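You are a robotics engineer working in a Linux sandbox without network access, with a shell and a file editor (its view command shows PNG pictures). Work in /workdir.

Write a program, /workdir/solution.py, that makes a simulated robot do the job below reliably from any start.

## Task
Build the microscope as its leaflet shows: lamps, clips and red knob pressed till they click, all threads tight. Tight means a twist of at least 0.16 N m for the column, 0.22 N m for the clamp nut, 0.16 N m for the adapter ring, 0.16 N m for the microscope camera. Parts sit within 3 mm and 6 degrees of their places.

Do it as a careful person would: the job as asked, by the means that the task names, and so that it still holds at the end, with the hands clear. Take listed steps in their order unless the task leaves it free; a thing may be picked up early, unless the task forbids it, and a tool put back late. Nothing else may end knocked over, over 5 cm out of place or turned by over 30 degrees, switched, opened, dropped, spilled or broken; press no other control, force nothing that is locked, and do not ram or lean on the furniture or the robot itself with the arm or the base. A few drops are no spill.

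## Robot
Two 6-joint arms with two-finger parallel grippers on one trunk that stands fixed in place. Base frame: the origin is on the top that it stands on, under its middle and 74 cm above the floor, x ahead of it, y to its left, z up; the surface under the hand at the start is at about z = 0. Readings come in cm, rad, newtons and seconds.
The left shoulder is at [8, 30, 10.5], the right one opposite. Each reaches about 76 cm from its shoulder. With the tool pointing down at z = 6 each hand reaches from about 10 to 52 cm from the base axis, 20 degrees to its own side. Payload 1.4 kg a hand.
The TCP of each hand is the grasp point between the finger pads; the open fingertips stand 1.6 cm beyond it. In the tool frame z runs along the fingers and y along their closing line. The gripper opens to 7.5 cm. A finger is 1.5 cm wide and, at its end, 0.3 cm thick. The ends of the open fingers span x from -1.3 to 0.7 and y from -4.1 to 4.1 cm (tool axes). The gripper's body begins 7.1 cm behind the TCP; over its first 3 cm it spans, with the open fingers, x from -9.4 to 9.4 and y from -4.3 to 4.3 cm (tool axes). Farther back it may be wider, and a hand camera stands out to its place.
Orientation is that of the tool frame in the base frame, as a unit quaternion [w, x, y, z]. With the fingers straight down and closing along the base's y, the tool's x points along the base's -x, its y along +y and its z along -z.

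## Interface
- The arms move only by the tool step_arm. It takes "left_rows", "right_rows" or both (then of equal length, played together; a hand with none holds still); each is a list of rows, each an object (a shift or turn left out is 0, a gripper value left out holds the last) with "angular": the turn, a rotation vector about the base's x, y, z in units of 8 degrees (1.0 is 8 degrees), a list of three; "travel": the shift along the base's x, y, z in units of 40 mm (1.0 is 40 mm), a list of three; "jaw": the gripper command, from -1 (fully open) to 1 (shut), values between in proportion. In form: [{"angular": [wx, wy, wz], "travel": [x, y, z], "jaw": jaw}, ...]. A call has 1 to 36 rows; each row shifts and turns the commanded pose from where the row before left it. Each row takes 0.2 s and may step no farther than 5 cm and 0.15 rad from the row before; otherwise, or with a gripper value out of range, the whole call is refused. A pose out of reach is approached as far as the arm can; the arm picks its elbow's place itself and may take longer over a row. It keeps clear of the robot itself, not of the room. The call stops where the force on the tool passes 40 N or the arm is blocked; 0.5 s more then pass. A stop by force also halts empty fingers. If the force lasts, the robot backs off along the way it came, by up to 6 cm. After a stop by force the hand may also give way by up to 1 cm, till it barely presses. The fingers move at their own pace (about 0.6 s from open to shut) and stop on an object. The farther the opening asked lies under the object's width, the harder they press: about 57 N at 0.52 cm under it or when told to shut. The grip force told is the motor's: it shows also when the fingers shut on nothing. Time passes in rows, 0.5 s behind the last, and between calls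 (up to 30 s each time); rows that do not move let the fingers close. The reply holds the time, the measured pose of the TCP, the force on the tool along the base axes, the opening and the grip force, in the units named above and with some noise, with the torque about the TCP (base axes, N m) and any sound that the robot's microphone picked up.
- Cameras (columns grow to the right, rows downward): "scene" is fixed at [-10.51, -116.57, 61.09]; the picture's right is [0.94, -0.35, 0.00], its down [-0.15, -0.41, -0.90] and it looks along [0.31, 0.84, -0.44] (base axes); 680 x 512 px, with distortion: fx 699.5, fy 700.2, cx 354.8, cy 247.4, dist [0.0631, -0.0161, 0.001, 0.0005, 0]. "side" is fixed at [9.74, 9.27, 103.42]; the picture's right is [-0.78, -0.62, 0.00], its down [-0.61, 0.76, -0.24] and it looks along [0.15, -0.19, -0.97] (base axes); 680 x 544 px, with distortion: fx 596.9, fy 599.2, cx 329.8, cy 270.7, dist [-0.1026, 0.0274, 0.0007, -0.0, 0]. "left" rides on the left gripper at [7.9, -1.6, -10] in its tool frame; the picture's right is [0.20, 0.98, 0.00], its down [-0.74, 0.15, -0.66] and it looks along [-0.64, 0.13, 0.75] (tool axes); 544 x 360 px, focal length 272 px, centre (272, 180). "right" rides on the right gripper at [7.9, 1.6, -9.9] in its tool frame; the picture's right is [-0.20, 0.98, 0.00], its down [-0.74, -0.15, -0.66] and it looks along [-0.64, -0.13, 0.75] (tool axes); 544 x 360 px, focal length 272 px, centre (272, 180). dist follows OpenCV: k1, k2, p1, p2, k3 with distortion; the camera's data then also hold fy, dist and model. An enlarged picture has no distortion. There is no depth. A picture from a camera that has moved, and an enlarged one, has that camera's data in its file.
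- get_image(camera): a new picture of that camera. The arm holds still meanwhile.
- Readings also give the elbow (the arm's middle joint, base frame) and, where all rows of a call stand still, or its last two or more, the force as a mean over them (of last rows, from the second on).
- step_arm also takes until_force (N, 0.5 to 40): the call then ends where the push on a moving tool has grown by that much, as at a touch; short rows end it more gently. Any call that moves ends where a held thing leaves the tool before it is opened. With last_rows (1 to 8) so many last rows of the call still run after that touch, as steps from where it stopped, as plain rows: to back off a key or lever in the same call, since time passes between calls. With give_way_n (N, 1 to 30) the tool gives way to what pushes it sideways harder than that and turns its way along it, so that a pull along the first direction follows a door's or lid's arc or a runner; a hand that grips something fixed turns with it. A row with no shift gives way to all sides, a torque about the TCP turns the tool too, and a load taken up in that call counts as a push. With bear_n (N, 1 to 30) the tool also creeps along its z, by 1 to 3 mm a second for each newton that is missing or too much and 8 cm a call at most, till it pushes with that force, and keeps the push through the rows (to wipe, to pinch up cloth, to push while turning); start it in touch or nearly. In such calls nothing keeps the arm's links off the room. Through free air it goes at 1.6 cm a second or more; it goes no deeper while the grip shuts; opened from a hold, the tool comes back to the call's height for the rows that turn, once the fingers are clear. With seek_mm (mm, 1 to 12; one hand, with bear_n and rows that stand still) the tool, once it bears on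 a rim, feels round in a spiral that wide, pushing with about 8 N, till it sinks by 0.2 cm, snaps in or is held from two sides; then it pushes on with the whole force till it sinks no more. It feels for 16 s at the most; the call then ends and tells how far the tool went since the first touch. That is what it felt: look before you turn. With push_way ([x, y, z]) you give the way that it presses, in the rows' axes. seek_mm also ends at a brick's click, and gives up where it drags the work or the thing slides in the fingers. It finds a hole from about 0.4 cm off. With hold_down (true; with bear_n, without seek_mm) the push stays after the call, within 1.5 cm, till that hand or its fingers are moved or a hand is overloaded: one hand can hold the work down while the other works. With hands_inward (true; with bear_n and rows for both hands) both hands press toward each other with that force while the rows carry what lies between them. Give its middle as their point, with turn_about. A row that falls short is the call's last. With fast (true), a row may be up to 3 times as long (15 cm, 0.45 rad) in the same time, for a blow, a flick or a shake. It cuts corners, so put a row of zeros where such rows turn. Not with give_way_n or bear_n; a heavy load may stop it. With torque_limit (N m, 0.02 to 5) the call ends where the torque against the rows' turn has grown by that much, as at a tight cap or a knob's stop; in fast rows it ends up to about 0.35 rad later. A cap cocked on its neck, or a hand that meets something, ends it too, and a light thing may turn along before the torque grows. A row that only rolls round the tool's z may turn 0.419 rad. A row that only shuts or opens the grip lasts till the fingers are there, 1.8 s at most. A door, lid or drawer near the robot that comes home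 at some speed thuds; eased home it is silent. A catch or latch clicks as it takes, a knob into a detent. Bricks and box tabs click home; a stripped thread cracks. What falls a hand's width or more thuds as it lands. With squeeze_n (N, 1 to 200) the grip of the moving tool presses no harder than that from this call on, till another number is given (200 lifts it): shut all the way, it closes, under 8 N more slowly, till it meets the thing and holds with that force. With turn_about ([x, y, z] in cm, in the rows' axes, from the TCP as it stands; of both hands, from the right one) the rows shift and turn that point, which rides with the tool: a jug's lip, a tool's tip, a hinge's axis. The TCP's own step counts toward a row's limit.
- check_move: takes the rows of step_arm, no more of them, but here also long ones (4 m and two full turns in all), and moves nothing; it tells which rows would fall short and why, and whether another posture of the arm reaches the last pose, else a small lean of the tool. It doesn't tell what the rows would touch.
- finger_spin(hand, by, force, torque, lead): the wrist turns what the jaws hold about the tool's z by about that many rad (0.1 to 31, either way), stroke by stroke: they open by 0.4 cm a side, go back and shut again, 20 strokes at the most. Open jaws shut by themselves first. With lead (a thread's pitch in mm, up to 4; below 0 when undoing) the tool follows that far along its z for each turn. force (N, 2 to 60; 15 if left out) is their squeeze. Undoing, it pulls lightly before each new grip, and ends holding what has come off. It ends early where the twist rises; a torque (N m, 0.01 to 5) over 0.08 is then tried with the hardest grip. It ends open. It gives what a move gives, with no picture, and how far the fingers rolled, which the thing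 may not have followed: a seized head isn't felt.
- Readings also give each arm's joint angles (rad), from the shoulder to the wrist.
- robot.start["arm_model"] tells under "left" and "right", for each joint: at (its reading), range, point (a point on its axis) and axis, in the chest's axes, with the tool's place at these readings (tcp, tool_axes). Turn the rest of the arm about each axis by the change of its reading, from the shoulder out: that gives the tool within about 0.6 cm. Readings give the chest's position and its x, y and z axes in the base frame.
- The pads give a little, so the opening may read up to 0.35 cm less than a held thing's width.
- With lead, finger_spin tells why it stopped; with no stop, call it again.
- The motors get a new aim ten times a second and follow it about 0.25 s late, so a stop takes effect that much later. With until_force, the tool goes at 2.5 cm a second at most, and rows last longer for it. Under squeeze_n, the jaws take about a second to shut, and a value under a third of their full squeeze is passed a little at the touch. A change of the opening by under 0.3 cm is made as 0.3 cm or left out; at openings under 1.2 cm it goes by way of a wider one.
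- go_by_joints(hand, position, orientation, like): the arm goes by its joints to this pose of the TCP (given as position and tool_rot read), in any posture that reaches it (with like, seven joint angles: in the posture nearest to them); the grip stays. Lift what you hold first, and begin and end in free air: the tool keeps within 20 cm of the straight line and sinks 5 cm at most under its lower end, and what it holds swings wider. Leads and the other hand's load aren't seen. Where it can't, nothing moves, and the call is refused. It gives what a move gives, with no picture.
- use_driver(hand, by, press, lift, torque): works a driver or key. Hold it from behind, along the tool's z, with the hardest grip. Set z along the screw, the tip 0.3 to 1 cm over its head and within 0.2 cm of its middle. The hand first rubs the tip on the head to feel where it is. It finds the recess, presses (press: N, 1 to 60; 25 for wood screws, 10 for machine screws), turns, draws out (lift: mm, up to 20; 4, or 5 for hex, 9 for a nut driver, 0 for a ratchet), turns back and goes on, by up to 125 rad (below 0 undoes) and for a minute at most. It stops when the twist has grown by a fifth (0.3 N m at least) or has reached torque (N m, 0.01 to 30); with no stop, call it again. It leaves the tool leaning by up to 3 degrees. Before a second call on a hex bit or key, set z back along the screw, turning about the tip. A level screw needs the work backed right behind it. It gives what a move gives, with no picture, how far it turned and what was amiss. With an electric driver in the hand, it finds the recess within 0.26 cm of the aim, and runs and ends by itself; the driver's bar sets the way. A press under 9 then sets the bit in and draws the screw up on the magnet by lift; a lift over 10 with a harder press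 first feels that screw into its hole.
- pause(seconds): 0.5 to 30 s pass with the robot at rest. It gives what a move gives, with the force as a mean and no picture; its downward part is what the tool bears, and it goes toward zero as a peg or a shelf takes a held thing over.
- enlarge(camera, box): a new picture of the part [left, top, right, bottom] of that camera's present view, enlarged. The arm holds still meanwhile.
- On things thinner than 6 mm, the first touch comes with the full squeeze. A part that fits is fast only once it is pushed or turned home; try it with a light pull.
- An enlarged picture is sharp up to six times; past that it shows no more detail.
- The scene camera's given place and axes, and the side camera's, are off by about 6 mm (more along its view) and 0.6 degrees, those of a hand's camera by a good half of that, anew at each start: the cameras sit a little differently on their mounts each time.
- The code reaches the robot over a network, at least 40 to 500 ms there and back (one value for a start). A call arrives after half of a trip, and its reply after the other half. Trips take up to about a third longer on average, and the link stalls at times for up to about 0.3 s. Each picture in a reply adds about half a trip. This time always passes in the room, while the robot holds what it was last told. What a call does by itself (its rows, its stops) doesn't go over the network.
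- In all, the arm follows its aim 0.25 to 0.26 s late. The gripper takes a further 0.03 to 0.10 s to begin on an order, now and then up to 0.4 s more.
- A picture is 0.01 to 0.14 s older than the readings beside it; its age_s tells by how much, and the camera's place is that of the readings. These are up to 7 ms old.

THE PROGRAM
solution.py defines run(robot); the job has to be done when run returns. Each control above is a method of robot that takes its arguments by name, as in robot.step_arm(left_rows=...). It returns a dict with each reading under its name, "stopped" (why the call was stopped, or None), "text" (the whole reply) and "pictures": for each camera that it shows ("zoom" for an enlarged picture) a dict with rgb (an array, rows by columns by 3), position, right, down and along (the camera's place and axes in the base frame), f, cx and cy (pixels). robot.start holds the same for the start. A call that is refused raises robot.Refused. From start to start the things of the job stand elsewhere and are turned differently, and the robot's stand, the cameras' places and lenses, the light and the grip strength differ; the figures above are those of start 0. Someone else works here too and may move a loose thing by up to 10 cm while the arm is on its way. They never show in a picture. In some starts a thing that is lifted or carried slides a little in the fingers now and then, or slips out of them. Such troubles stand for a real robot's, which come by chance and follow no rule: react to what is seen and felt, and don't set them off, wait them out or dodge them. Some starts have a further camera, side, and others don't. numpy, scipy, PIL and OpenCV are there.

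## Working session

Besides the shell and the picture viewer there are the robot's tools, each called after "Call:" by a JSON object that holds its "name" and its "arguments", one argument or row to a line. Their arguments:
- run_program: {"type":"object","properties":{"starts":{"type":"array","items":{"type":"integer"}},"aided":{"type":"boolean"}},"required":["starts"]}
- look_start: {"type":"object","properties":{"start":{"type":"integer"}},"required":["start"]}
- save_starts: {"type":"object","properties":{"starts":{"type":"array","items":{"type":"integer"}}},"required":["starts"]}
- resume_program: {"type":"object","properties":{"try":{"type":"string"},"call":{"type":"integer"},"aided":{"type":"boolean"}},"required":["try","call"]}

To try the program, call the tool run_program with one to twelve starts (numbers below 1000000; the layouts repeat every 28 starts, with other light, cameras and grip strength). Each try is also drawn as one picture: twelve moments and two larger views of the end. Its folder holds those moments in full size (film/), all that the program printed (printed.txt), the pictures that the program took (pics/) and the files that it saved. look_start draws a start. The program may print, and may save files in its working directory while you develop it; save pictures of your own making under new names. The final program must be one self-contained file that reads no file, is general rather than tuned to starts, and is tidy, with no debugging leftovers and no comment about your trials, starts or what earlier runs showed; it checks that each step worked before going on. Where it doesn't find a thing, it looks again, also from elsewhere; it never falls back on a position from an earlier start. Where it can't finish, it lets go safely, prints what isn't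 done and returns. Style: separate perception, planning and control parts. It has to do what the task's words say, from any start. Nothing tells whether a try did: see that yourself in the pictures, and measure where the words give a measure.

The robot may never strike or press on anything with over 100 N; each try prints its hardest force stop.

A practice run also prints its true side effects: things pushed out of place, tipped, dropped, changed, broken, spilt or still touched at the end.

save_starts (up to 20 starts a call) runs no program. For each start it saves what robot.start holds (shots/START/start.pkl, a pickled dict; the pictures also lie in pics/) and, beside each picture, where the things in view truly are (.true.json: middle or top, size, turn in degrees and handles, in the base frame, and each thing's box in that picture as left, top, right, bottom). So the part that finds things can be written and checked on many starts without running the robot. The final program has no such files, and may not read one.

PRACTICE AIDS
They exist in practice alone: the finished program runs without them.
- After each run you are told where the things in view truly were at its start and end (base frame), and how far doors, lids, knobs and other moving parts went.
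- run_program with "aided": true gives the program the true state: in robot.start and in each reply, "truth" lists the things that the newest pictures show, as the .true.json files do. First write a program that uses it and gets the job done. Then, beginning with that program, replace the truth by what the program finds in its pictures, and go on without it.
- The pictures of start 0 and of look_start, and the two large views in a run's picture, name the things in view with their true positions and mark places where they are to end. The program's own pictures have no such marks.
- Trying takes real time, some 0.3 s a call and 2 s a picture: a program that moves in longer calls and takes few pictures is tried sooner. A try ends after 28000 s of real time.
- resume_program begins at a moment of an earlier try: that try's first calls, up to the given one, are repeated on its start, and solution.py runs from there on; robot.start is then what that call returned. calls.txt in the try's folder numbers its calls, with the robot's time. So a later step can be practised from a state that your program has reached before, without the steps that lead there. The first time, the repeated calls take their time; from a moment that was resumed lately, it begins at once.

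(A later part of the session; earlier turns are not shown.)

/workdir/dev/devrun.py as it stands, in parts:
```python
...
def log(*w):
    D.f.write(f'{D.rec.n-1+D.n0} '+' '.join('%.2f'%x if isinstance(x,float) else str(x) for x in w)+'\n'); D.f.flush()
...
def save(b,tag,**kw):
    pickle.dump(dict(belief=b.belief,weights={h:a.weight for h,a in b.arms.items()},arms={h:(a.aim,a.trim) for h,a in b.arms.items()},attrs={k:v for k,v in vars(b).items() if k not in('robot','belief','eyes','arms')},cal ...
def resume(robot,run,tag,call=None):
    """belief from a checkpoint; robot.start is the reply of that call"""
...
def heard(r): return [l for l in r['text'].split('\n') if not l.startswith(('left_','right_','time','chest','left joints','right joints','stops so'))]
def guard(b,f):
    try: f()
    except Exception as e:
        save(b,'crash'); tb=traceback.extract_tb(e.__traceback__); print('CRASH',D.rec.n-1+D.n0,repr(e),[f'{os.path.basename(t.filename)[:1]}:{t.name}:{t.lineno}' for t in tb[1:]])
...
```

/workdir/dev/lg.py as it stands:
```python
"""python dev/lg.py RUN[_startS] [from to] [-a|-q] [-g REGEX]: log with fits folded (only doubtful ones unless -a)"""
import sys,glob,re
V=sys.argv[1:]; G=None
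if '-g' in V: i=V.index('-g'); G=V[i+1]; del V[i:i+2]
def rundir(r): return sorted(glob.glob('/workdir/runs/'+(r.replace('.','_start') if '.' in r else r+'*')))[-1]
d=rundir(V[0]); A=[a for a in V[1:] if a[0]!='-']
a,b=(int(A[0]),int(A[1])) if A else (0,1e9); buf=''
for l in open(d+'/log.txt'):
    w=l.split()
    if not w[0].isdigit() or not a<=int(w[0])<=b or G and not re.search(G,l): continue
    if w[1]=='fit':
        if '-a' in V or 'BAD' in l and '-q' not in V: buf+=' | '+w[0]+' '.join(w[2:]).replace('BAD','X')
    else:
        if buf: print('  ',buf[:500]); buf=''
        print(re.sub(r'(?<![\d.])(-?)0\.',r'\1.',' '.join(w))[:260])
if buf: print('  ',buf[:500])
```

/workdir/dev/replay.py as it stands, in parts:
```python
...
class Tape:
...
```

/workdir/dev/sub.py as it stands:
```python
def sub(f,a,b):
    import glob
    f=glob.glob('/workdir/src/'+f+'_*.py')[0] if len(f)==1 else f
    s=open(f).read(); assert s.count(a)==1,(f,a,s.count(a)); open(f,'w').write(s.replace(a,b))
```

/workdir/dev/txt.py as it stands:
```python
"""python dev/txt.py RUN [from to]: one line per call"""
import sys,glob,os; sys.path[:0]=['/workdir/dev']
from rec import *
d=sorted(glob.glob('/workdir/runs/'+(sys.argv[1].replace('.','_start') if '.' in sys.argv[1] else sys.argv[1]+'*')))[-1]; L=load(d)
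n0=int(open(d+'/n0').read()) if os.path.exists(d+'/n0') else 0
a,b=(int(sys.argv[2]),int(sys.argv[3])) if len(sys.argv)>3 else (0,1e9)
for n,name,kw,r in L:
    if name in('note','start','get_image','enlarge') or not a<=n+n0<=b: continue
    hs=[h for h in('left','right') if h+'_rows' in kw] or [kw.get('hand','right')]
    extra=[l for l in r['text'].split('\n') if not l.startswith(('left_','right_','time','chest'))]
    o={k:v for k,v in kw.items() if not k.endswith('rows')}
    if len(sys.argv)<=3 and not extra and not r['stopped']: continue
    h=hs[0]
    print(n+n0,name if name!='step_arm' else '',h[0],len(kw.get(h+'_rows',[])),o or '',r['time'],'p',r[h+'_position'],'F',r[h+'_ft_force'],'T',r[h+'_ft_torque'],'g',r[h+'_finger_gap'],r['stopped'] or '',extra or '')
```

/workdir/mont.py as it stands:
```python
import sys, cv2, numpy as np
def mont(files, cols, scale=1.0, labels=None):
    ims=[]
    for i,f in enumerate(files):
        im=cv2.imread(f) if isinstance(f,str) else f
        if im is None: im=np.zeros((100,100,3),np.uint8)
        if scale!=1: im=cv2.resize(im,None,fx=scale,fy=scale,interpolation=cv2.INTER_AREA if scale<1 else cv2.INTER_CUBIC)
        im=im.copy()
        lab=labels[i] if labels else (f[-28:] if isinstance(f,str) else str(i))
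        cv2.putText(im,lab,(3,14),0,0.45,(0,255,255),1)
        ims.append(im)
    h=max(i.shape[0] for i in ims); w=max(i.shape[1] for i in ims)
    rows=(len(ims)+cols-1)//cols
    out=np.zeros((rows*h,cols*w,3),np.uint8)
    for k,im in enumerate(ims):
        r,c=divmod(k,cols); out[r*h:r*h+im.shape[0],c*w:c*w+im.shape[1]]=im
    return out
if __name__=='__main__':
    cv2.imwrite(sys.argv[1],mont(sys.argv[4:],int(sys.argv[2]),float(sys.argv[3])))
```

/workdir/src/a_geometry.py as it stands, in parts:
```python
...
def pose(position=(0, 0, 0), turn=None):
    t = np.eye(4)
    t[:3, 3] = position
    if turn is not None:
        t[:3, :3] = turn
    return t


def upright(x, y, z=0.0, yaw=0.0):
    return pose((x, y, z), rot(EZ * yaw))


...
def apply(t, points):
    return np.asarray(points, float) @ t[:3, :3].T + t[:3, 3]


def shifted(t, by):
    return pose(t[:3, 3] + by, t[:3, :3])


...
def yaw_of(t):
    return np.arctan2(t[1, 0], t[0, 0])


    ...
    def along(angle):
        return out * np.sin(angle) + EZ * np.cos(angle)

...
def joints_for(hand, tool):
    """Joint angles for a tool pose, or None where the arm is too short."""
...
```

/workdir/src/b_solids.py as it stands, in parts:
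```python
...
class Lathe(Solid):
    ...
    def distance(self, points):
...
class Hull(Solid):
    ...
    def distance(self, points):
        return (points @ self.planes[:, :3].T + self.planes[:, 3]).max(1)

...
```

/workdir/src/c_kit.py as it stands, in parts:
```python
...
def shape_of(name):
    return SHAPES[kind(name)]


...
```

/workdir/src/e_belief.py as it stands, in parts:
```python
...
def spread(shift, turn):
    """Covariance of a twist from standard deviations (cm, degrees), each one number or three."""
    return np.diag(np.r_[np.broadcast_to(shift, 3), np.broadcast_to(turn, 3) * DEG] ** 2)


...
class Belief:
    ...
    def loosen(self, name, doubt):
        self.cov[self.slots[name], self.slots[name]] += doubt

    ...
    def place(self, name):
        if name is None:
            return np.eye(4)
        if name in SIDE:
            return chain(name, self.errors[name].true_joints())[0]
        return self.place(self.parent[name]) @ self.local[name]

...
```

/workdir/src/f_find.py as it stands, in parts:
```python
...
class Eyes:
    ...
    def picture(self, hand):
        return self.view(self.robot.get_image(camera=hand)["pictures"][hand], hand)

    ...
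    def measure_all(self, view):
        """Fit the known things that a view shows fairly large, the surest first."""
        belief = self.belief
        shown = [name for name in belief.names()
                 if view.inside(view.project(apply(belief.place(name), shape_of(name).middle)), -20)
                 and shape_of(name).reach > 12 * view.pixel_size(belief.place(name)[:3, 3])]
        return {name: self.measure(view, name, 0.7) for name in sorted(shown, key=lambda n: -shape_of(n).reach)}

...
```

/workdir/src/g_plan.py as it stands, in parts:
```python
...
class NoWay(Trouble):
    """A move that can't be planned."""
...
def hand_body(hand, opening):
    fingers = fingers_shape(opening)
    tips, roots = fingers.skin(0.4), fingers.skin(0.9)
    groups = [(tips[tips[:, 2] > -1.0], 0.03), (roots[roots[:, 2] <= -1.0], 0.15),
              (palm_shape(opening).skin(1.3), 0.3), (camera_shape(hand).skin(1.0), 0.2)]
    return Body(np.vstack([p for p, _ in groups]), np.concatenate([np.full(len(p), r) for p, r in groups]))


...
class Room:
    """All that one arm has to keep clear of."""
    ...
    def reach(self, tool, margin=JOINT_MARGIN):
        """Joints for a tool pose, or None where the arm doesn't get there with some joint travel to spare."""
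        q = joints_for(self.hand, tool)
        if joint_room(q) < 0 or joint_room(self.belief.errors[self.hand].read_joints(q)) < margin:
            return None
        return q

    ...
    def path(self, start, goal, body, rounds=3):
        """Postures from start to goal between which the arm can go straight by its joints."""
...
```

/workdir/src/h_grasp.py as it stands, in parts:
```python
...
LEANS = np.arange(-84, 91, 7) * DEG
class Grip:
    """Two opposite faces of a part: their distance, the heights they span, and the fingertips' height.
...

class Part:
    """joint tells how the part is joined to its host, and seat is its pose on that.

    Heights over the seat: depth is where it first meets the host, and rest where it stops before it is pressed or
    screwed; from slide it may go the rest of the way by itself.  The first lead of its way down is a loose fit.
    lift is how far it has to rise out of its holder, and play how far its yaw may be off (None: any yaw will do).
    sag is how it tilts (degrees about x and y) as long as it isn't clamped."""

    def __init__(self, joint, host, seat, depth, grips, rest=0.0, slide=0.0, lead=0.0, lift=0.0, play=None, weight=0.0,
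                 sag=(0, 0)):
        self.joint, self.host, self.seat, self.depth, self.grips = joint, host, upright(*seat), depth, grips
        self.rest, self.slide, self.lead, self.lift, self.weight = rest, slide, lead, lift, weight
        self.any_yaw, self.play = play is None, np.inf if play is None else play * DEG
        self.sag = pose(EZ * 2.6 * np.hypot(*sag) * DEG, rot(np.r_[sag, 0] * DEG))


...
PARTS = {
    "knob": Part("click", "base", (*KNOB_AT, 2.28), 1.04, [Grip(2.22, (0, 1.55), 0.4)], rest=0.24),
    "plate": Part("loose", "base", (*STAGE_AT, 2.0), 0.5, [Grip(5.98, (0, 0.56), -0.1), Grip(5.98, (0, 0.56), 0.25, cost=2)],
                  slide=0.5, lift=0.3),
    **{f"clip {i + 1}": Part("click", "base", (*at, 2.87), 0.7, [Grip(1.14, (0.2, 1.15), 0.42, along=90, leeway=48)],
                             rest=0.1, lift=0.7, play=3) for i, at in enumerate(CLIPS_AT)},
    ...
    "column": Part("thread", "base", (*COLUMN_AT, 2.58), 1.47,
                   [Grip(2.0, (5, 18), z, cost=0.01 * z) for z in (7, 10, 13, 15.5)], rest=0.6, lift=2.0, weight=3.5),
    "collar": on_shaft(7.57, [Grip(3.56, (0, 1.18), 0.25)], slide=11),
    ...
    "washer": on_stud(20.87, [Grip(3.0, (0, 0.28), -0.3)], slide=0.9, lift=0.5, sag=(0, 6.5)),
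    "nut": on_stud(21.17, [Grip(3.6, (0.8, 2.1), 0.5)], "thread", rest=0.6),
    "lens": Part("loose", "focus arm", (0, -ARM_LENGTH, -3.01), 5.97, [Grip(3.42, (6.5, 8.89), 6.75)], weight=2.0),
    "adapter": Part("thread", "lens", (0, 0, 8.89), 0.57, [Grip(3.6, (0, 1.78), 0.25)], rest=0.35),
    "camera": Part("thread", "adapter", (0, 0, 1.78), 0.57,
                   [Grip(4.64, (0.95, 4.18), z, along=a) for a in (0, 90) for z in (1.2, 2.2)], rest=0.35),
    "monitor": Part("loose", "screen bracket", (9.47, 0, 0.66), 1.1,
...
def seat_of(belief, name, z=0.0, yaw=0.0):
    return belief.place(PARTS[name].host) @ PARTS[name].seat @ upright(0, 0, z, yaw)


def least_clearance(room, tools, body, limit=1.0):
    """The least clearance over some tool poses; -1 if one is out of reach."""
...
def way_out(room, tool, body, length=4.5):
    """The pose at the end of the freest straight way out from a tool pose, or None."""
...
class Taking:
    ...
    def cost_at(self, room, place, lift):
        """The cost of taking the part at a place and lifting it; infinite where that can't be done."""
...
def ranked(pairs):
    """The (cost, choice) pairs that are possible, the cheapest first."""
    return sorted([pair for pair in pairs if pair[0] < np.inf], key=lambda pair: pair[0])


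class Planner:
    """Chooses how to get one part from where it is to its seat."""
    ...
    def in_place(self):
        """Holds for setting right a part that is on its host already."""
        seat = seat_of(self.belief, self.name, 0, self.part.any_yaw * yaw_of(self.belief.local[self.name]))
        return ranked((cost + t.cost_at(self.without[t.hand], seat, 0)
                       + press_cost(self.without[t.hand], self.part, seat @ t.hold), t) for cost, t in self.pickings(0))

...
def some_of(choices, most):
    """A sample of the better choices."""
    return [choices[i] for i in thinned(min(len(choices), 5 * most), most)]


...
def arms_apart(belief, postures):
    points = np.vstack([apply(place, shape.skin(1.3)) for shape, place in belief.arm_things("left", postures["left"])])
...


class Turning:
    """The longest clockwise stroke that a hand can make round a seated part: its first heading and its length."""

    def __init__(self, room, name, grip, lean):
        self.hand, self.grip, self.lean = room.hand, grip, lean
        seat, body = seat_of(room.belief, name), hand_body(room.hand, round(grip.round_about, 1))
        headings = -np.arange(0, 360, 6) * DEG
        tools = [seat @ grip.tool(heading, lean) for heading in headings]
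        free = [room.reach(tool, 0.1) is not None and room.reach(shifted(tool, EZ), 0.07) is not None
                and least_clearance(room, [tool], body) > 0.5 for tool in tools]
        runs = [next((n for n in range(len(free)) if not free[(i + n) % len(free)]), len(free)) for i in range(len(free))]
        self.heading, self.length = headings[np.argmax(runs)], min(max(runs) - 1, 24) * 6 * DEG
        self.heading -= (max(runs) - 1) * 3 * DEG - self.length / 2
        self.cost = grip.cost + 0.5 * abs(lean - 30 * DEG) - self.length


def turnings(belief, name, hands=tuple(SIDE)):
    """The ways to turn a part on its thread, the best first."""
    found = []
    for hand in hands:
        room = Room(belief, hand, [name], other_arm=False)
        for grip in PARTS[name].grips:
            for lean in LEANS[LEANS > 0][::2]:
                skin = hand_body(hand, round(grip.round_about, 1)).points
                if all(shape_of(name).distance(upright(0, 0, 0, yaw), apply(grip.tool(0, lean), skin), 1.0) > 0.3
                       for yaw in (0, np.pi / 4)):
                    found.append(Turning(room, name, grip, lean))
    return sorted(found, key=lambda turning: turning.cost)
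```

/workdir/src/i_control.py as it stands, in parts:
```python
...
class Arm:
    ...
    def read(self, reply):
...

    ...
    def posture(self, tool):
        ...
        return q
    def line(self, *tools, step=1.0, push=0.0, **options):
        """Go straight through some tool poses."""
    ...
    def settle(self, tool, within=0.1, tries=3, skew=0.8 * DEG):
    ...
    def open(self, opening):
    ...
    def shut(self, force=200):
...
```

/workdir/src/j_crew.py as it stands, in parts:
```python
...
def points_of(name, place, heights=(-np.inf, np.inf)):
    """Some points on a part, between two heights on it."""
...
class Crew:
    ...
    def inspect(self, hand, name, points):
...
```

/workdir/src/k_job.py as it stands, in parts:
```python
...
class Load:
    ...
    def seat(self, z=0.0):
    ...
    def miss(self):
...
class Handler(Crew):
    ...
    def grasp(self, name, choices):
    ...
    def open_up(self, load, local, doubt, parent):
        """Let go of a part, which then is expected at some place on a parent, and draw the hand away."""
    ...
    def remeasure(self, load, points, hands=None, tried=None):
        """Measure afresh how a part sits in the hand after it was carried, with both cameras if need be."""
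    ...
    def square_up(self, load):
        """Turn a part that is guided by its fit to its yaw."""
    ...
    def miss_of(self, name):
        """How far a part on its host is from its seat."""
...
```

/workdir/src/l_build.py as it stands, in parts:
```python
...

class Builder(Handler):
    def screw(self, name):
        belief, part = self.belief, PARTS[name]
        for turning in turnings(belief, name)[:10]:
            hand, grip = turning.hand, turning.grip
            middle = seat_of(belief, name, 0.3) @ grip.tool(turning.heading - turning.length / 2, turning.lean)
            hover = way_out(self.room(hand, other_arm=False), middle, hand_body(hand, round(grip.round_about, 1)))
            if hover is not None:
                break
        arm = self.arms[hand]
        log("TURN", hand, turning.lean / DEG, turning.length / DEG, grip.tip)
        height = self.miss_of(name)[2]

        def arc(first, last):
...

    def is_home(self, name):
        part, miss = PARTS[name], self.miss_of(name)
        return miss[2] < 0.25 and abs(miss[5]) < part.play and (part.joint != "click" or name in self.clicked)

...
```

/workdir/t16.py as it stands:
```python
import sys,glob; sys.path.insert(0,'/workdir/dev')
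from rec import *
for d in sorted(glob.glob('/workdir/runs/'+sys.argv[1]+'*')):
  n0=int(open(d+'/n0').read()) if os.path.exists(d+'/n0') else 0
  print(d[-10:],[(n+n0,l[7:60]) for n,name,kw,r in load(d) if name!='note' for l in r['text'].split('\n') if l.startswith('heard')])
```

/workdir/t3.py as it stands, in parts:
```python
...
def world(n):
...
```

```bash
cd /workdir && python dev/lg.py 033 -q
```

```text
723 TAKE nut left 21.00 348.00 .50 (0, 0)
728 TROUBLE the nut is not where it should be
731 found nut [38.62 23.58 -. .01 . . ]
733 TAKE nut left 21.00 348.00 .50 (0, 0)
740 at grasp [ .03 -.04 .09 -.02 -.12 .13]
741 width 3.51 3.60
743 in hand True [ .03 -. .05 .24 .63 -.08] force [-.3 -.1 -1.1]
743 DETOUR [28. 10. .] -30.00 None
746 remeasured left 1 [-17.36 -12.65 -18.47 .87 -.44 66.99]
749 aside [ .12 -.05 .01 .02 -.12 -.25]
756 TAKE nut right 35.00 96.00 .50 (0, 0)
764 at grasp [-.14 .09 -. -.08 -.4 -.03]
765 width 3.51 3.60
767 in hand True [ .01 -.13 -. -.51 .72 .16] force [-1.1 -1. -1.2]
770 remeasured right 1 [-.14 -.16 2.25 -.7 -.33 .95]
773 remeasured left 1 [ .02 -.17 2.2 -.6 -.45 .76]
778 aligned [-.01 .02 1.96 .18 .09 -.23]
779 lowered .50 [ .02 .04 .73 .04 -.05 -.39] [1.3 1.1 3.4]
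782 let go [ .02 .04 .73 .04 -.05 -.39]
784 END nut [ . .09 .75 -.26 .43 . ]
784 SAVED nut on wall 96 cpu 28
784 TURN right 49.00 120.00 .50
801 stroke 0 [.1 .09] [-.2 -5.4 .1] .74 0
810 stroke 1 [.05 .06] [-1. -1.2 .9] .63 0
819 stroke 2 [.1 .08] [ 1.3 -1.6 2.1] .71 0
828 stroke 3 [.08 .13] [-.9 -3.2 .2] .56 0
837 stroke 4 [.1 .07] [-1. -3. 1.6] .58 0
846 stroke 5 [.03 .07] [ .3 -2. .7] .53 0
855 stroke 6 [.13 .08] [-.6 -2.5 1.3] .48 0
864 stroke 7 [.11 .11] [ .4 -1.2 1.1] .47 0
873 stroke 8 [.11 .07] [-1.8 -2.8 -.2] .39 0
882 stroke 9 [.14 .08] [-2.1 -1.6 .8] .38 0
891 stroke 10 [.09 .1 ] [-.1 -1.8 .8] .33 0
900 stroke 11 [.13 .06] [-.7 .4 2.9] .29 0
909 stroke 12 [.06 .11] [-.7 -2.1 1.5] .25 0
918 stroke 13 [.1 .13] [-1.5 -2.9 .6] .21 0
927 stroke 14 [.08 .16] [-2.6 -2.9 -.4] .16 0
936 stroke 15 [.17 .03] [ .3 -1.6 1.5] .12 0
945 stroke 16 [-.02 .09] [-.4 -1.6 2. ] .07 0
954 stroke 17 [.15 .24] [-1.8 -3.2 .1] .03 0
963 stroke 18 [.17 .14] [.5 .2 1.8] -.01 0
972 stroke 19 [1.14 1.7 ] [ 3.8 -10.9 -.6] -.02 0
974 SAVED nut wall 794 cpu 47
```

```bash
cd /workdir && grep -E "fit l (screen|focus)" runs/033_start1/log.txt | awk '{printf "%s%s:%s/%s%s ", $1,substr($4,1,1),$6,$7,$8} END {print ""}' | cut -c1-1500; python dev/ov.py 033 788 810 837 882 927 963
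```

```text
772s:120/0.97/1.5 773s:42/1.00/1.9 775s:255/0.87/3.8 783s:229/0.91/5.5 789s:116/0.92/2.2 789f:192/0.83/1.8 791s:212/0.87/2.5 791f:174/0.93/2.2 801s:204/0.46/1.7BAD 801f:157/0.80/2.9 810s:209/0.45/0.8BAD 810f:160/0.76/3.4 819s:207/0.45/1.1BAD 819f:158/0.47/1.5BAD 828s:209/0.44/0.7BAD 828f:157/0.27/0.8BAD 837s:209/0.64/2.4 837f:144/0.74/0.7 846s:212/0.76/2.7 846f:143/0.75/0.7 855s:216/0.84/4.1 855f:143/0.78/1.0 864s:212/0.25/0.4BAD 864f:143/0.80/1.0 873s:214/0.10/0.4BAD 873f:137/0.59/2.0BAD 882s:214/0.04/0.7BAD 882f:136/0.61/2.1 891s:210/0.03/0.2BAD 891f:136/0.61/1.3 900s:210/0.09/0.3BAD 900f:136/0.46/1.1BAD 909s:213/0.04/0.3BAD 909f:136/0.47/0.8BAD 918s:210/0.04/0.3BAD 918f:136/0.49/0.8BAD 927s:210/0.04/0.3BAD 927f:136/0.48/0.7BAD 936s:212/0.07/0.5BAD 936f:136/0.49/0.8BAD 945s:211/0.08/0.4BAD 945f:136/0.44/1.0BAD 954s:213/0.07/0.8BAD 954f:136/0.33/1.1BAD 963s:211/0.03/0.2BAD 963f:136/0.16/0.6BAD 972s:211/0.09/0.2BAD 972f:136/0.23/0.5BAD 
```

View /workdir/runs/033_start1/film.png

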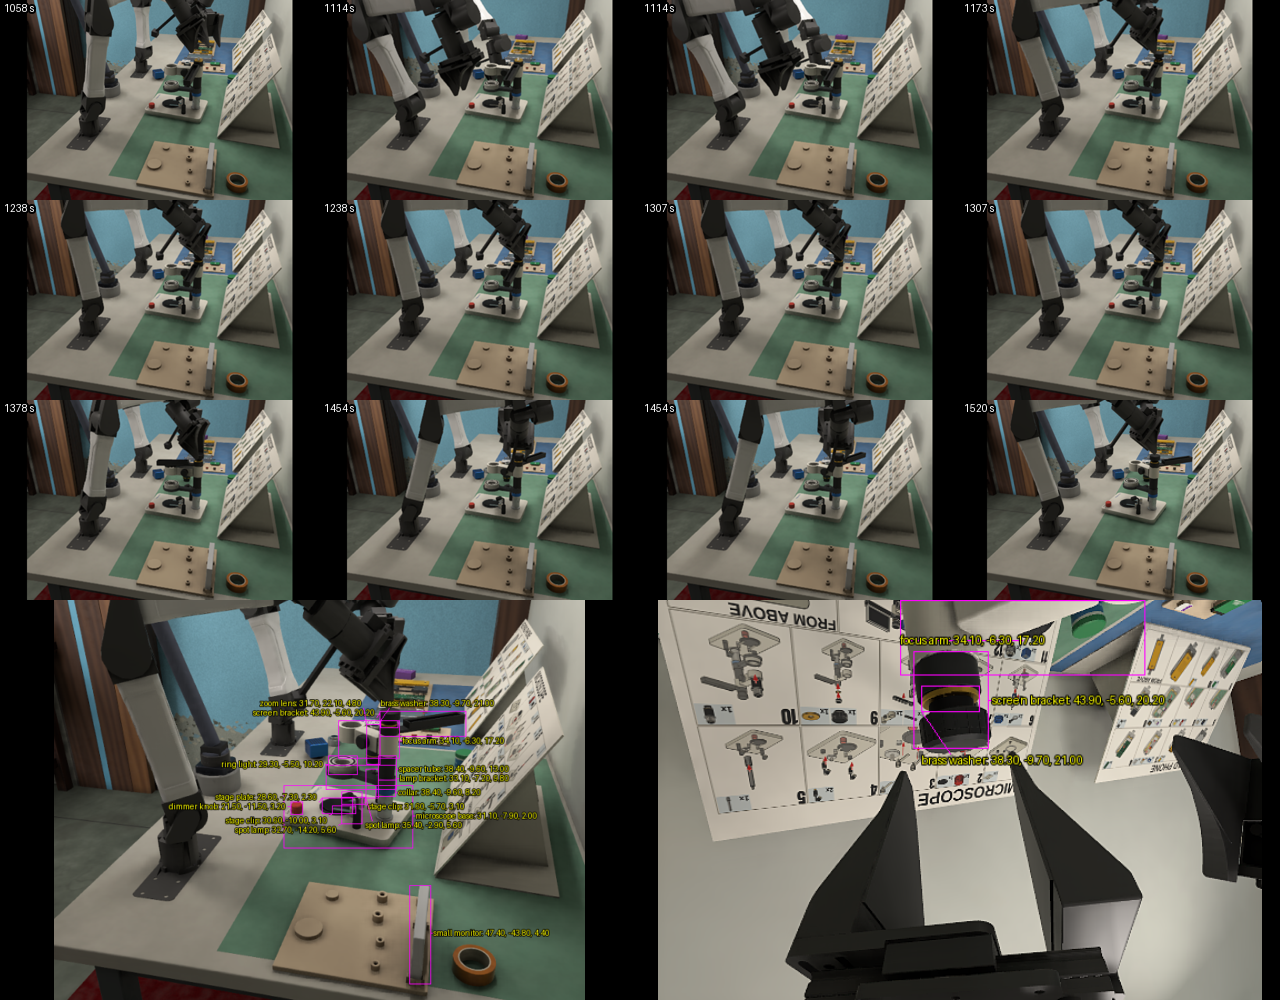

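```bash
cd /workdir
cat t3.py; cat dev/show.py | head -40; cat dev/fake.py | head -40
```

```text
import sys; sys.path.insert(0,'dev')
from show import *
from h_grasp import *
import pickle
def world(n):
    T=truth(n); b=Belief(); s=pickle.load(open(f'shots/{n}/start.pkl','rb'))
    for h in SIDE: b.read_joints(h,np.delete(s[h+'_joint angles'],2))
    off={'lamp bracket':(0,5.8),'focus arm':(0,5.4),'screen bracket':(-6.87,0)}
    for k in ON_TABLE:
        t=T.get(NAMES.get(k,k))
        if t: b.put(k,upright(*t['centre'][:2],0,t['yaw']*DEG)@upright(*off.get(k,(0,0))),spread(.1,1))
    t=T['stage plate']; b.put('tray',upright(*t['centre'][:2],0,t['yaw']*DEG)@upright(-2,7),spread(.1,1))
    for k,l in ON_TRAY.items(): b.put(k,l,spread(.1,1),'tray')
    for k,p in (('nut',(30,27)),('adapter',(22,28)),('camera',(16,17))): b.put(k,upright(*p,0,.3),spread(.1,1))
    return b
def spots(b,k):
    g=np.mgrid[16:45:4,-30:27:4].reshape(2,-1).T; p=b.place(k)[:2,3]
    return g[np.argsort(np.linalg.norm(g-(.5*p+(13,-3)),axis=1))]
if __name__=='__main__':
  only=[a for a in sys.argv[1:] if not a.isdigit()]
  for n in [int(a) for a in sys.argv[1:] if a.isdigit()]:
    b=world(n); s=f'{n}:'
    for k,p in PARTS.items():
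        if not only or k in only:
            t0=time.time(); P=Planner(b,k); ts=P.direct()
            if ts:
                c,t=ts[0]; pu=puttings(P.without[t.hand],k,t.grip,t.hold)[0]
                s+=f' | {k} {len(ts)} {t.hand[0]}{t.lean/DEG:.0f} c{c:.1f}'+(f' s{pu.slide:.1f}' if pu.slide>1 else '')
            else:
                F=P.pickings(p.lift+1.5); s+=f' | {k} DETOUR {len(F)}'
                for D in (P.by_table(F,spots(b,k)),P.by_hand(F)):
                    if D:
                        c,d=D[0]; t=d.first; s+=f' [{len(D)} c{c:.1f} {t.hand[0]}{t.lean/DEG:.0f} {d.place[:3,3].round().astype(int)}'+(f' {d.taker.hand[0]}{d.taker.lean/DEG:.0f}]' if d.taker else ']')
                    else: s+=' [-]'
                s+=f' {time.time()-t0:.0f}s'
        b.put(k,p.seat,spread(.1,1),p.host)
    print(s,flush=True)
import sys,time,pickle,json,glob; sys.path[:0]=['/workdir','/workdir/dev','/workdir/src']
from rec import *
from f_find import *
from mont import mont
np.set_printoptions(suppress=True,precision=2,linewidth=200)
NAMES={'base':'microscope base','knob':'dimmer knob','spacer':'spacer tube','lens':'zoom lens'}
def truth(n):
    T={}
    for f in glob.glob(f'shots/{n}/pics/*.true.json'):
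        for t in json.load(open(f))['things']: T[t['name']]=t
    return T
def draw(v,things,scale=1):
    im=cv2.resize(v.rgb[:,:,::-1].copy(),None,fx=scale,fy=scale,interpolation=cv2.INTER_CUBIC)
    for i,(sh,pl) in enumerate(things):
        o=Outline(v,sh,pl,[t for j,t in enumerate(things) if j!=i],most=600)
        if not len(o.points): continue
        px=v.project(apply(pl,o.points)); d=o.match(px,2)
        for p,e in zip(px,d): cv2.circle(im,tuple((((p+.5)*scale-.5)*16).round().astype(int).tolist()),12,(0,255,0) if abs(e)<1 else (255,0,255),-1,cv2.LINE_AA,4)
    return im
"""dev only: a robot that just goes where it is told"""
import sys,pickle; sys.path.insert(0,'/workdir/src')
from a_geometry import *
class Fake:
    class Refused(Exception): pass
    def __init__(s,n):
        s.start=pickle.load(open(f'/workdir/shots/{n}/start.pkl','rb')); s.t=0; s.g={h:7.5 for h in SIDE}
        s.T={h:chain(h,np.delete(s.start[h+'_joint angles'],2))[0] for h in SIDE}
    def rep(s):
        r=dict(s.start,time=s.t,stopped=None,pictures={})
        for h in SIDE:
            q=joints_for(h,s.T[h]); r[h+'_joint angles']=np.insert(q,2,0); r[h+'_finger_gap']=s.g[h]
            if joint_room(q)<0: print('LIMIT',h,q)
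        return r
    def step_arm(s,**kw):
        for h in SIDE:
            for w in kw.get(h+'_rows',[]):
                t=np.array(w.get('travel',[0,0,0]))*4; a=np.array(w.get('angular',[0,0,0]))*8*DEG
                assert np.linalg.norm(t)<=5 and np.linalg.norm(a)<=.15
                s.T[h]=pose(s.T[h][:3,3]+t,rot(a)@s.T[h][:3,:3]); s.t+=.2
                if 'jaw' in w: s.g[h]=3.75*(1-w['jaw'])
        s.t+=.6; return s.rep()
    def get_image(s,camera): return dict(pictures={camera:s.start['pictures'][camera]})
```

```bash
cd /workdir && cat > t21.py <<'EOF'
from t3 import *
def built(n,upto):
    b=world(n)
    for k,p in PARTS.items():
        b.put(k,p.seat,spread(.1,1),p.host)
        if k==upto: break
    return b
if __name__=='__main__':
  for n in range(0,28,2):
    b=built(n,'camera'); c=seat_of(b,'nut'); s='%d col %.0f,%.0f yaw %.0f'%(n,c[0,3],c[1,3],yaw_of(c)/DEG)
    for k in ('nut','adapter','camera'):
        b=built(n,k); T=turnings(b,k); s+=' | '+k
        for h in SIDE:
            t=[t for t in T if t.hand==h][:2]; s+=' '+h[0]+','.join('%.0f:%.0f'%(t.lean/DEG,t.length/DEG) for t in t)
    print(s,flush=True)
EOF
time python t21.py
```

```text
0 col 45,-6 yaw -84 | nut l63:90,49:72 r49:108,35:66 | adapter l63:126,77:132 r49:120,63:126 | camera l77:126,77:126 r63:120,63:120
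2 col 41,-8 yaw -91 | nut l63:90,49:78 r49:108,35:90 | adapter l63:126,77:132 r49:120,35:108 | camera l63:120,63:120 r63:120,63:120
4 col 45,-6 yaw -83 | nut l63:90,49:78 r49:108,35:72 | adapter l77:132,63:120 r49:120,63:126 | camera l77:132,77:132 r63:120,63:120
6 col 42,-7 yaw -96 | nut l49:78,63:84 r49:102,35:84 | adapter l77:132,63:120 r49:120,35:108 | camera l77:132,77:132 r63:120,63:120
8 col 45,-8 yaw -99 | nut l63:72,49:60 r49:102,35:72 | adapter l77:132,63:120 r49:120,63:126 | camera l77:132,77:132 r63:120,63:120
10 col 44,-8 yaw -97 | nut l63:78,49:66 r49:102,35:78 | adapter l63:126,77:126 r49:120,63:126 | camera l77:126,77:126 r63:120,63:120
12 col 43,-6 yaw -92 | nut l49:84,63:90 r49:108,35:78 | adapter l63:126,49:114 r49:120,63:126 | camera l77:126,77:126 r63:120,63:120
14 col 43,-6 yaw -86 | nut l63:96,49:84 r49:108,35:78 | adapter l63:126,49:114 r49:120,63:126 | camera l63:120,63:120 r63:120,63:120
16 col 44,-8 yaw -87 | nut l63:90,49:72 r49:114,35:78 | adapter l63:126,77:126 r49:120,63:120 | camera l77:126,77:126 r63:120,63:120
18 col 41,-7 yaw -87 | nut l49:90,63:96 r49:114,35:84 | adapter l63:126,77:132 r63:126,49:114 | camera l77:132,77:132 r49:108,49:108
20 col 37,-8 yaw -90 | nut l49:102,63:96 r49:108,35:96 | adapter l63:126,77:132 r49:114,63:120 | camera l77:132,77:132 r63:114,63:114
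22 col 37,-6 yaw -86 | nut l49:108,63:102 r49:108,35:96 | adapter l63:126,49:114 r49:114,63:120 | camera l63:120,63:120 r63:114,63:114
24 col 36,-7 yaw -95 | nut l49:102,63:96 r35:96,49:102 | adapter l63:126,49:114 r49:120,35:108 | camera l63:120,63:120 r49:108,49:108
26 col 44,-8 yaw -95 | nut l63:84,49:72 r49:102,35:84 | adapter l77:132,63:120 r63:126,49:114 | camera l77:132,77:132 r49:114,49:114
real	0m27.788s
user	0m27.892s
sys	0m0.036s
```

```bash
cd /workdir && python t16.py 033 | tail -3; for r in 029.1 029.3; do python dev/lg.py $r -g "stroke|TURN" | cut -c1-70 | (head -3; tail -4); done; python dev/txt.py 033 2>/dev/null | sed -n '/^24[0-9]/p' | head -12 | cut -c1-220
```

```text
033_start1 []
356 TURN right 35.00 138.00 13
372 stroke 0 [.1 .07] [-1.1 -1.9 -.2] .49 snap
381 stroke 1 [.13 .02] [-.4 -2.9 .2] .44 snap
302 TURN right 35.00 138.00 13
318 stroke 0 [ .12 -.01] [.1 1.3 5. ] .51 snap
327 stroke 1 [.11 .07] [-.5 -4.9 .6] .48 snap
```

```bash
cd /workdir && for r in 029.1 029.3; do python dev/lg.py $r -g "stroke|TURN" | cut -c1-70 | tail -4; done; cat dev/txt.py; python - <<'EOF'
import sys; sys.path[:0]=['/workdir/dev']
from replay import *
T=Tape('033')
for n in range(963,975):
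    name,kw,r=T.L[n-T.n0]
    if name=='step_arm': print(n,len(kw.get('right_rows',[])),r['time'],r['right_ft_force'],r['right_ft_torque'],r['right_finger_gap'],r['right_finger_force'],heard(r)[:3])
EOF
```

```text
435 stroke 7 [.07 .04] [-1. -3.9 .7] .11 snap
444 stroke 8 [.08 .07] [-.9 -2.9 .3] .06 snap
453 stroke 9 [.09 .09] [-1.1 -3.5 -.6] -.03 snap
462 stroke 10 [.52 .56] [-1.3 -5.7 .1] -.05 snap
381 stroke 7 [.1 .06] [-2.9 -2.6 -.5] .10 snap
390 stroke 8 [.1 .05] [-3.6 -4.2 -.7] .05 snap
399 stroke 9 [.09 .03] [-2. -3.9 .3] -.01 snap
408 stroke 10 [.64 .46] [-1.1 -6. .5] -.02 snap
"""python dev/txt.py RUN [from to]: one line per call"""
import sys,glob,os; sys.path[:0]=['/workdir/dev']
from rec import *
d=sorted(glob.glob('/workdir/runs/'+(sys.argv[1].replace('.','_start') if '.' in sys.argv[1] else sys.argv[1]+'*')))[-1]; L=load(d)
n0=int(open(d+'/n0').read()) if os.path.exists(d+'/n0') else 0
a,b=(int(sys.argv[2]),int(sys.argv[3])) if len(sys.argv)>3 else (0,1e9)
for n,name,kw,r in L:
    if name in('note','start','get_image','enlarge') or not a<=n+n0<=b: continue
    hs=[h for h in('left','right') if h+'_rows' in kw] or [kw.get('hand','right')]
    extra=[l for l in r['text'].split('\n') if not l.startswith(('left_','right_','time','chest'))]
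    o={k:v for k,v in kw.items() if not k.endswith('rows')}
    if len(sys.argv)<=3 and not extra and not r['stopped']: continue
    h=hs[0]
    print(n+n0,name if name!='step_arm' else '',h[0],len(kw.get(h+'_rows',[])),o or '',r['time'],'p',r[h+'_position'],'F',r[h+'_ft_force'],'T',r[h+'_ft_torque'],'g',r[h+'_finger_gap'],r['stopped'] or '',extra or '')
964 21 1504.0 [-4.5, 0.2, -3.2] [0.01, -0.06, 0.0] 4.88 0.1 []
966 1 1505.5 [1.8, 0.1, 0.3] [-0.03, -0.08, -0.03] 3.51 56.2 []
967 18 1509.8 [6.1, -0.4, 4.7] [-0.09, 0.31, 1.15] 3.47 55.7 []
968 11 1512.7 [3.8, -10.9, -0.6] [0.43, -0.19, 1.65] 3.35 56.2 []
969 2 1513.8 [3.3, -7.7, -2.5] [0.44, -0.13, 1.39] 3.35 55.8 []
970 1 1514.8 [0.2, 1.7, 1.7] [-0.07, 0.02, 0.01] 4.95 0.2 []
973 11 1518.7 [-1.9, 0.9, 0.5] [-0.04, 0.05, -0.06] 4.95 0.1 []
974 5 1520.4 [0.5, 1.0, 0.3] [0.02, -0.04, -0.01] 4.95 0.1 []
```

```bash
cd /workdir
python - <<'EOF'
import sys; sys.path.insert(0,'dev')
from sub import sub
s=open('src/h_grasp.py').read()
i=s.index('class Turning:')
s=s[:i]+'''class Turning:
    """The longest clockwise stroke that a hand can make round a seated part: its first heading and its length."""

    def __init__(self, room, name, grip, lean):
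        self.belief, self.name, self.hand, self.grip, self.lean = room.belief, name, room.hand, grip, lean
        self.body = hand_body(room.hand, round(grip.round_about, 1))
        headings = -np.arange(0, 360, 6) * DEG
        tools = [self.tool(heading) for heading in headings]
        free = [room.reach(tool, 0.1) is not None and room.reach(shifted(tool, EZ), 0.07) is not None
                and least_clearance(room, [tool], self.body) > 0.5 for tool in tools]
        runs = [next((n for n in range(len(free)) if not free[(i + n) % len(free)]), len(free)) for i in range(len(free))]
        self.first, self.length = headings[np.argmax(runs)], min(max(runs) - 1, 24) * 6 * DEG
        self.first -= (max(runs) - 1) * 3 * DEG - self.length / 2

    @property
    def cost(self):
        return self.grip.cost + 0.5 * abs(self.lean - 30 * DEG) - self.length

    def tool(self, heading, height=0.0):
        return seat_of(self.belief, self.name, height) @ self.grip.tool(heading, self.lean)

    def arc(self, start, end, height=0.0):
        """Tool poses between two angles along the stroke."""
        return [self.tool(self.first - a, height) for a in np.linspace(start, end, 2 + int(abs(end - start) / (6 * DEG)))]

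    def beside(self, helper):
        """The longest part of the stroke that keeps clear of the other arm in a posture."""
        angles, part = np.arange(0, self.length + 0.01, 12 * DEG), copy(self)
        free = [arms_apart(self.belief, {self.hand: joints_for(self.hand, self.tool(self.first - a)),
                                         OTHER[self.hand]: helper}) > 2.6 for a in angles] + [False]
        runs = [free.index(False, i) - i for i in range(len(angles))]
        if not all(free[:-1]):
            part.first, part.length = self.first - angles[np.argmax(runs)], (max(runs) - 1) * 12 * DEG
        return part


def turnings(belief, name):
    """The ways to turn a part on its thread, the best first."""
    found = []
    for hand in SIDE:
        room = Room(belief, hand, [name], other_arm=False)
        for grip in PARTS[name].grips:
            for lean in LEANS[LEANS > 0]:
                skin = hand_body(hand, round(grip.round_about, 1)).points
                if all(shape_of(name).distance(upright(0, 0, 0, yaw), apply(grip.tool(0, lean), skin), 1.0) > 0.3
                       for yaw in (0, np.pi / 4)):
                    found.append(Turning(room, name, grip, lean))
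    return sorted([turning for turning in found if turning.length > 0.5], key=lambda turning: turning.cost)


def steadied_turnings(belief, name):
    """Ways to turn a part, each with a hold of the other hand on what would turn along."""
    held, found = PARTS[name].thread.drags, []
    holds, ways = Planner(belief, held).in_place(), turnings(belief, name)
    for hand in SIDE:
        for cost, taking in some_of([(cost, t) for cost, t in holds if t.hand != hand and t.grip.spare], 14):
            helper = joints_for(taking.hand, belief.place(held) @ taking.hold)
            parts = [way.beside(helper) for way in [way for way in ways if way.hand == hand][:3]]
            found += [(part.cost + 0.3 * cost, (part, taking)) for part in parts if part.length > 0.5]
    return ranked(found)
'''
open('src/h_grasp.py','w').write(s)
sub('h','''class Part:
''','''class Thread:
    """The twist (N m) that makes it tight, a squeeze (N) that slips well above that, and what turns along with it."""

    def __init__(self, tight, squeeze, drags=None):
        self.tight, self.squeeze, self.drags = tight, squeeze, drags


class Part:
''')
sub('h','''                 sag=(0, 0)):
''','''                 sag=(0, 0), thread=None):
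        self.thread = thread
''')
sub('h','''rest=0.6, lift=2.0, weight=3.5),''','''rest=0.6, lift=2.0, weight=3.5,
                   thread=Thread(0.16, 50)),''')
sub('h',''' "thread", rest=0.6),''',''' "thread", rest=0.75, thread=Thread(0.22, 22, "screen bracket")),''')
sub('h','''[Grip(3.6, (0, 1.78), 0.25)], rest=0.35),''','''[Grip(3.6, (0, 1.78), 0.25)], rest=0.35,
                    thread=Thread(0.16, 20, "lens")),''')
sub('h',''' for z in (1.2, 2.2)], rest=0.35),''',''' for z in (1.2, 2.2)], rest=0.35,
                   thread=Thread(0.16, 30, "lens")),''')
sub('h','''[Grip(3.42, (6.5, 8.89), 6.75)], weight=2.0),''','''[Grip(3.42, (6.5, 8.89), 6.75)]
                 + [Grip(3.8, (1.45, 3.0), z, spare=True) for z in (-0.4, 0.2, 0.8)] + [Grip(3.0, (0, 1), -0.6, spare=True)],
                 weight=2.0),''')
sub('h','''        return ranked((cost + t.cost_at(self.without[t.hand], seat, 0)
''','''        return ranked((cost + t.cost_at(self.without[t.hand], seat, 0) - 0.12 * np.hypot(*t.grip.at)
''')
EOF
cat > t22.py <<'EOF'
from t21 import *
for n in [int(a) for a in sys.argv[1:]]:
    s=str(n)
    for k in ('nut','adapter','camera'):
        b=built(n,k); t0=time.time(); T=steadied_turnings(b,k); s+=f' | {k} {len(T)} {time.time()-t0:.0f}s'
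        for c,(t,h) in T[:2]: s+=' %s%.0f:%.0f/hold %.0f,%.0f,%s,%.1f'%(t.hand[0],t.lean/DEG,t.length/DEG,h.lean/DEG,h.heading/DEG,h.grip.at[0],h.grip.tip)
    print(s,flush=True)
EOF
time python t22.py 0 8 24
```

```text
0 | nut 0 4s | adapter 6 7s l77:120/hold -70,0,0,-0.4 l63:126/hold -77,0,0,-0.4 | camera 6 4s l70:126/hold -77,0,0,-0.4 l70:126/hold -77,0,0,-0.4
8 | nut 40 1s l56:84/hold 63,180,12,0.2 l56:84/hold 70,180,12,0.2 | adapter 0 4s | camera 0 4s
24 | nut 32 2s l56:114/hold 56,180,12,0.2 l56:114/hold -56,0,12,0.2 | adapter 3 4s l56:36/hold -84,264,0,-0.4 l63:36/hold -84,264,0,-0.4 | camera 3 5s l70:48/hold -84,264,0,-0.4 l70:36/hold -84,264,0,-0.4
real	0m34.377s
user	0m34.506s
sys	0m0.056s
```

```bash
cd /workdir && python - <<'EOF'
import sys; sys.path.insert(0,'dev')
from sub import sub
sub('h','''    A spare grip serves to move the part about, but not to put it home."""

    def __init__(self, width, span, tip, at=(0, 0), along=None, leeway=0, cost=0.0, spare=False):
        self.width, self.span, self.tip, self.at, self.cost, self.spare = width, span, tip, at, cost, spare
''','''    A spare grip serves to move the part about or to steady it, but not to put it home.  All is told in a frame that
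    is the part's own one turned by some angle about x."""

    def __init__(self, width, span, tip, at=(0, 0), along=None, leeway=0, cost=0.0, spare=False, tipped=0):
        self.width, self.span, self.tip, self.at, self.cost, self.spare = width, span, tip, at, cost, spare
        self.frame = pose(turn=rot(EX * tipped * DEG))
        self.middle = apply(self.frame, (*at, tip + 0.5))
''')
sub('h','''        return pose((*(self.at - middle[:2]), self.tip - pad[:, 2].min()), turn)''','''        return self.frame @ pose((*(self.at - middle[:2]), self.tip - pad[:, 2].min()), turn)''')
sub('h','''for x in (7, 9.5, 12)],
''','''for x in (7, 9.5, 12)]
                               + [Grip(1.76, (-1.15, 1.15), -1.1, (x, 0.88), 0, spare=True, tipped=90) for x in (11, 13.5)],
''')
sub('k','''        middle = apply(local, (*grip.at, grip.tip + 0.5))
''','''        middle = apply(local, grip.middle)
''')
EOF
cat > t22.py <<'EOF'
from t21 import *
for n in [int(a) for a in sys.argv[2:]]:
    s=str(n)
    for k in sys.argv[1].split(','):
        b=built(n,k); t0=time.time(); T=steadied_turnings(b,k); s+=f' | {k} {len(T)} {time.time()-t0:.0f}s'
        for c,(t,h) in T[:2]: s+=' %s%.0f:%.0f/hold %.0f,%.0f,%s,%.1f'%(t.hand[0],t.lean/DEG,t.length/DEG,h.lean/DEG,h.heading/DEG,h.grip.at[0],h.grip.tip)
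    print(s,flush=True)
EOF
time python t22.py nut 0 2 4 8 14 20 24
```

```text
0 | nut 33 5s l56:96/hold 49,180,13.5,-1.1 l56:96/hold 42,180,11,-1.1
2 | nut 41 2s l56:102/hold 35,180,13.5,-1.1 l56:102/hold 56,180,13.5,-1.1
4 | nut 32 2s l56:90/hold -14,0,13.5,-1.1 l56:90/hold 49,180,13.5,-1.1
8 | nut 34 2s l56:84/hold 35,180,13.5,-1.1 l56:84/hold 63,180,12,0.2
14 | nut 24 2s l56:108/hold -49,0,11,-1.1 l56:96/hold -28,0,11,-1.1
20 | nut 37 2s l56:114/hold 49,180,13.5,-1.1 l56:114/hold -42,0,13.5,-1.1
24 | nut 33 2s l56:114/hold 63,180,13.5,-1.1 l56:114/hold 49,180,13.5,-1.1
real	0m17.273s
user	0m17.385s
sys	0m0.062s
```

```bash
cd /workdir && python - <<'EOF'
import sys; sys.path.insert(0,'dev')
from sub import sub
s=open('src/l_build.py').read()
i=s.index('    def screw(self, name):'); j=s.index('    def is_home')
s=s[:i]+'''    def choose_turning(self, name):
        """How one hand is to turn a part, and how the other one is to hold what would turn along."""
        belief, drags = self.belief, PARTS[name].thread.drags
        ways = [way for _, way in steadied_turnings(belief, name)] if drags else [(t, None) for t in turnings(belief, name)]
        for turning, taking in ways[:25]:
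            stops = [(turning, turning.tool(turning.first - turning.length / 2, 0.3))]
            stops += [(taking, belief.place(drags) @ taking.hold)] if drags else []
            if all(way_out(self.room(way.hand, other_arm=False), tool, way.body) is not None for way, tool in stops):
                return turning, taking
        raise NoWay(f"no way to turn the {name}")

    def steady(self, name, taking):
        """Take hold of a part on its host and keep it true."""
        load = self.steadied = self.grasp(name, [(0, taking)])
        self.load, load.yaw = None, load.part.any_yaw * load.miss()[5]
        self.remeasure(load, points_of(name, load.seat()))
        self.arms[load.hand].settle(load.tool(), 0.1)
        self.square_up(load)

    def let_be(self):
        load, self.steadied = self.steadied, None
        if load is not None:
            local = load.part.seat @ upright(0, 0, 0, load.yaw + load.miss()[5])
            self.open_up(load, local, spread((0.1, 0.1, 0.15), (2, 2, 0 if load.part.any_yaw else 2)), load.part.host)

    def stroke(self, turning, start, end, squeeze):
        """Grip a part, turn it and let go; tells the least twist on the way."""
        arm, name = self.arms[turning.hand], turning.name
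        height, twists = self.miss_of(name)[2], []
        arm.shut(squeeze)
        for a, b in ((start, (start + end) / 2), ((start + end) / 2, end)):
            arm.line(*turning.arc(a, b, height), push=2, step=1.5)
            twists.append(np.sign(end - start) * arm.twist(seat_of(self.belief, name)[:3, 3]))
        log("stroke", np.array(twists), arm.force, height, self.belief.opening[arm.hand], self.steadied and self.steadied.miss() * SHOW)
        arm.open(turning.grip.round_about)
        self.belief.loosen(name, spread((0.02, 0.02, 0.06), 0.3))
        return min(twists)

    def screw(self, name):
        belief, thread = self.belief, PARTS[name].thread
        turning, taking = self.choose_turning(name)
        hand, length = turning.hand, turning.length
        arm, foot = self.arms[hand], points_of(name, seat_of(belief, name, -1), (-1, 4))
        log("TURN", hand, turning.lean / DEG, length / DEG, turning.grip.tip)
        if taking:
            self.steady(thread.drags, taking)
        middle = turning.tool(turning.first - length / 2, self.miss_of(name)[2])
        hover = way_out(self.room(hand), middle, turning.body)
        if hover is None:
            raise NoWay(f"no way to the {name}")
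        arm.open(turning.grip.round_about)
        self.go(hand, arm.posture(hover), turning.arc(0, length)[::4])
        self.eyes.measure_all(self.eyes.picture(hand))
        self.inspect(hand, name, foot)
        at, squeeze = length / 2, thread.squeeze
        for _ in range(int(60 / length)):
            arm.line(*turning.arc(at, 0, self.miss_of(name)[2]), step=1.8)
            self.inspect(hand, name, foot)
            arm.settle(turning.tool(turning.first, self.miss_of(name)[2]), 0.2, 1, 2 * DEG)
            twist, at = self.stroke(turning, 0, length, squeeze), length
            if twist > thread.tight + 0.15:
                break
            if twist > 0.2:
                squeeze *= 1.3
        arm.line(*turning.arc(at, length / 2, self.miss_of(name)[2]), step=1.5)
        arm.line(hover)
        self.let_be()

'''+s[j:]
s=s.replace('''class Builder(Handler):
''','''class Builder(Handler):
    def __init__(self, robot, belief=None):
        super().__init__(robot, belief)
        self.steadied = None

''')
open('src/l_build.py','w').write(s)
EOF
cat > solution.py <<'EOF'
import sys; sys.path.insert(0,'/workdir/dev')
from devrun import *
def run(robot):
    robot,b,B,S=resume(robot,'033','nut on')
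    def main():
        b.screw('nut'); save(b,'nut')
    guard(b,main)
EOF
python dev/lg.py 033 -g SAVED
```

```text
784 SAVED nut on wall 96 cpu 28
974 SAVED nut wall 794 cpu 47
```

Call:
{"name": "resume_program", "arguments": {
  "try": "033_start1",
  "call": 784
}}

```text
start 1: the program ran to its end; ended at 1548 s after 202 calls; force stops 0; side effects: scope shelf is still touched; picture: runs/034_start1/film.png
truly, at the start (base frame, cm): microscope base middle [32.2, -7.7, 2.0], turned -97.0 degrees; stage plate middle [32.0, -42.8, 1.8], turned -90.0 degrees; collar middle [24.8, 19.3, 0.6], turned -99.0 degrees; lamp bracket middle [27.2, 6.9, 1.0], turned -92.0 degrees; ring light middle [40.3, -25.1, 1.1], turned -68.0 degrees; spacer tube middle [30.3, 14.9, 2.3], turned -68.0 degrees; focus arm middle [26.5, -22.3, 2.0], turned -91.0 degrees; screen bracket middle [44.2, 16.5, 0.9], turned -97.0 degrees; brass washer middle [33.6, -34.6, 1.7], turned -90.0 degrees; zoom lens middle [31.7, 22.1, 4.8], turned -113.0 degrees; small monitor middle [47.4, -43.8, 4.4], turned -90.0 degrees; stage clip middle [40.4, -43.3, 1.9], turned -90.0 degrees; spot lamp middle [39.9, -33.6, 4.4], turned -90.0 degrees; stage clip middle [40.4, -47.8, 1.9], turned -90.0 degrees; spot lamp middle [39.9, -38.3, 4.4], turned -90.0 degrees; dimmer knob middle [38.0, 11.9, 0.9], turned -81.0 degrees
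truly, at the end (base frame, cm): microscope base middle [32.2, -7.7, 2.0], turned -97.0 degrees; stage plate middle [29.7, -7.3, 2.3], turned 36.0 degrees; collar middle [39.6, -8.5, 8.2], turned -160.0 degrees; lamp bracket middle [33.8, -8.1, 9.8], turned -94.0 degrees; ring light middle [29.6, -7.7, 10.2], turned -78.0 degrees; spacer tube middle [39.6, -8.5, 13.0], turned -138.0 degrees; focus arm middle [34.2, -8.3, 17.3], turned -93.0 degrees; screen bracket middle [38.9, -15.3, 20.2], turned -96.0 degrees; brass washer middle [39.7, -8.5, 21.0], turned -68.0 degrees; zoom lens middle [31.7, 22.1, 4.8], turned -113.0 degrees; small monitor middle [47.4, -43.8, 4.4], turned -90.0 degrees; stage clip middle [32.4, -5.5, 3.1], turned -96.0 degrees; spot lamp middle [35.9, -2.2, 5.6], turned -96.0 degrees; stage clip middle [31.9, -9.8, 3.1], turned -96.0 degrees; spot lamp middle [34.5, -13.8, 5.6], turned -97.0 degrees; dimmer knob middle [23.1, -12.5, 3.2], turned 158.0 degrees
```

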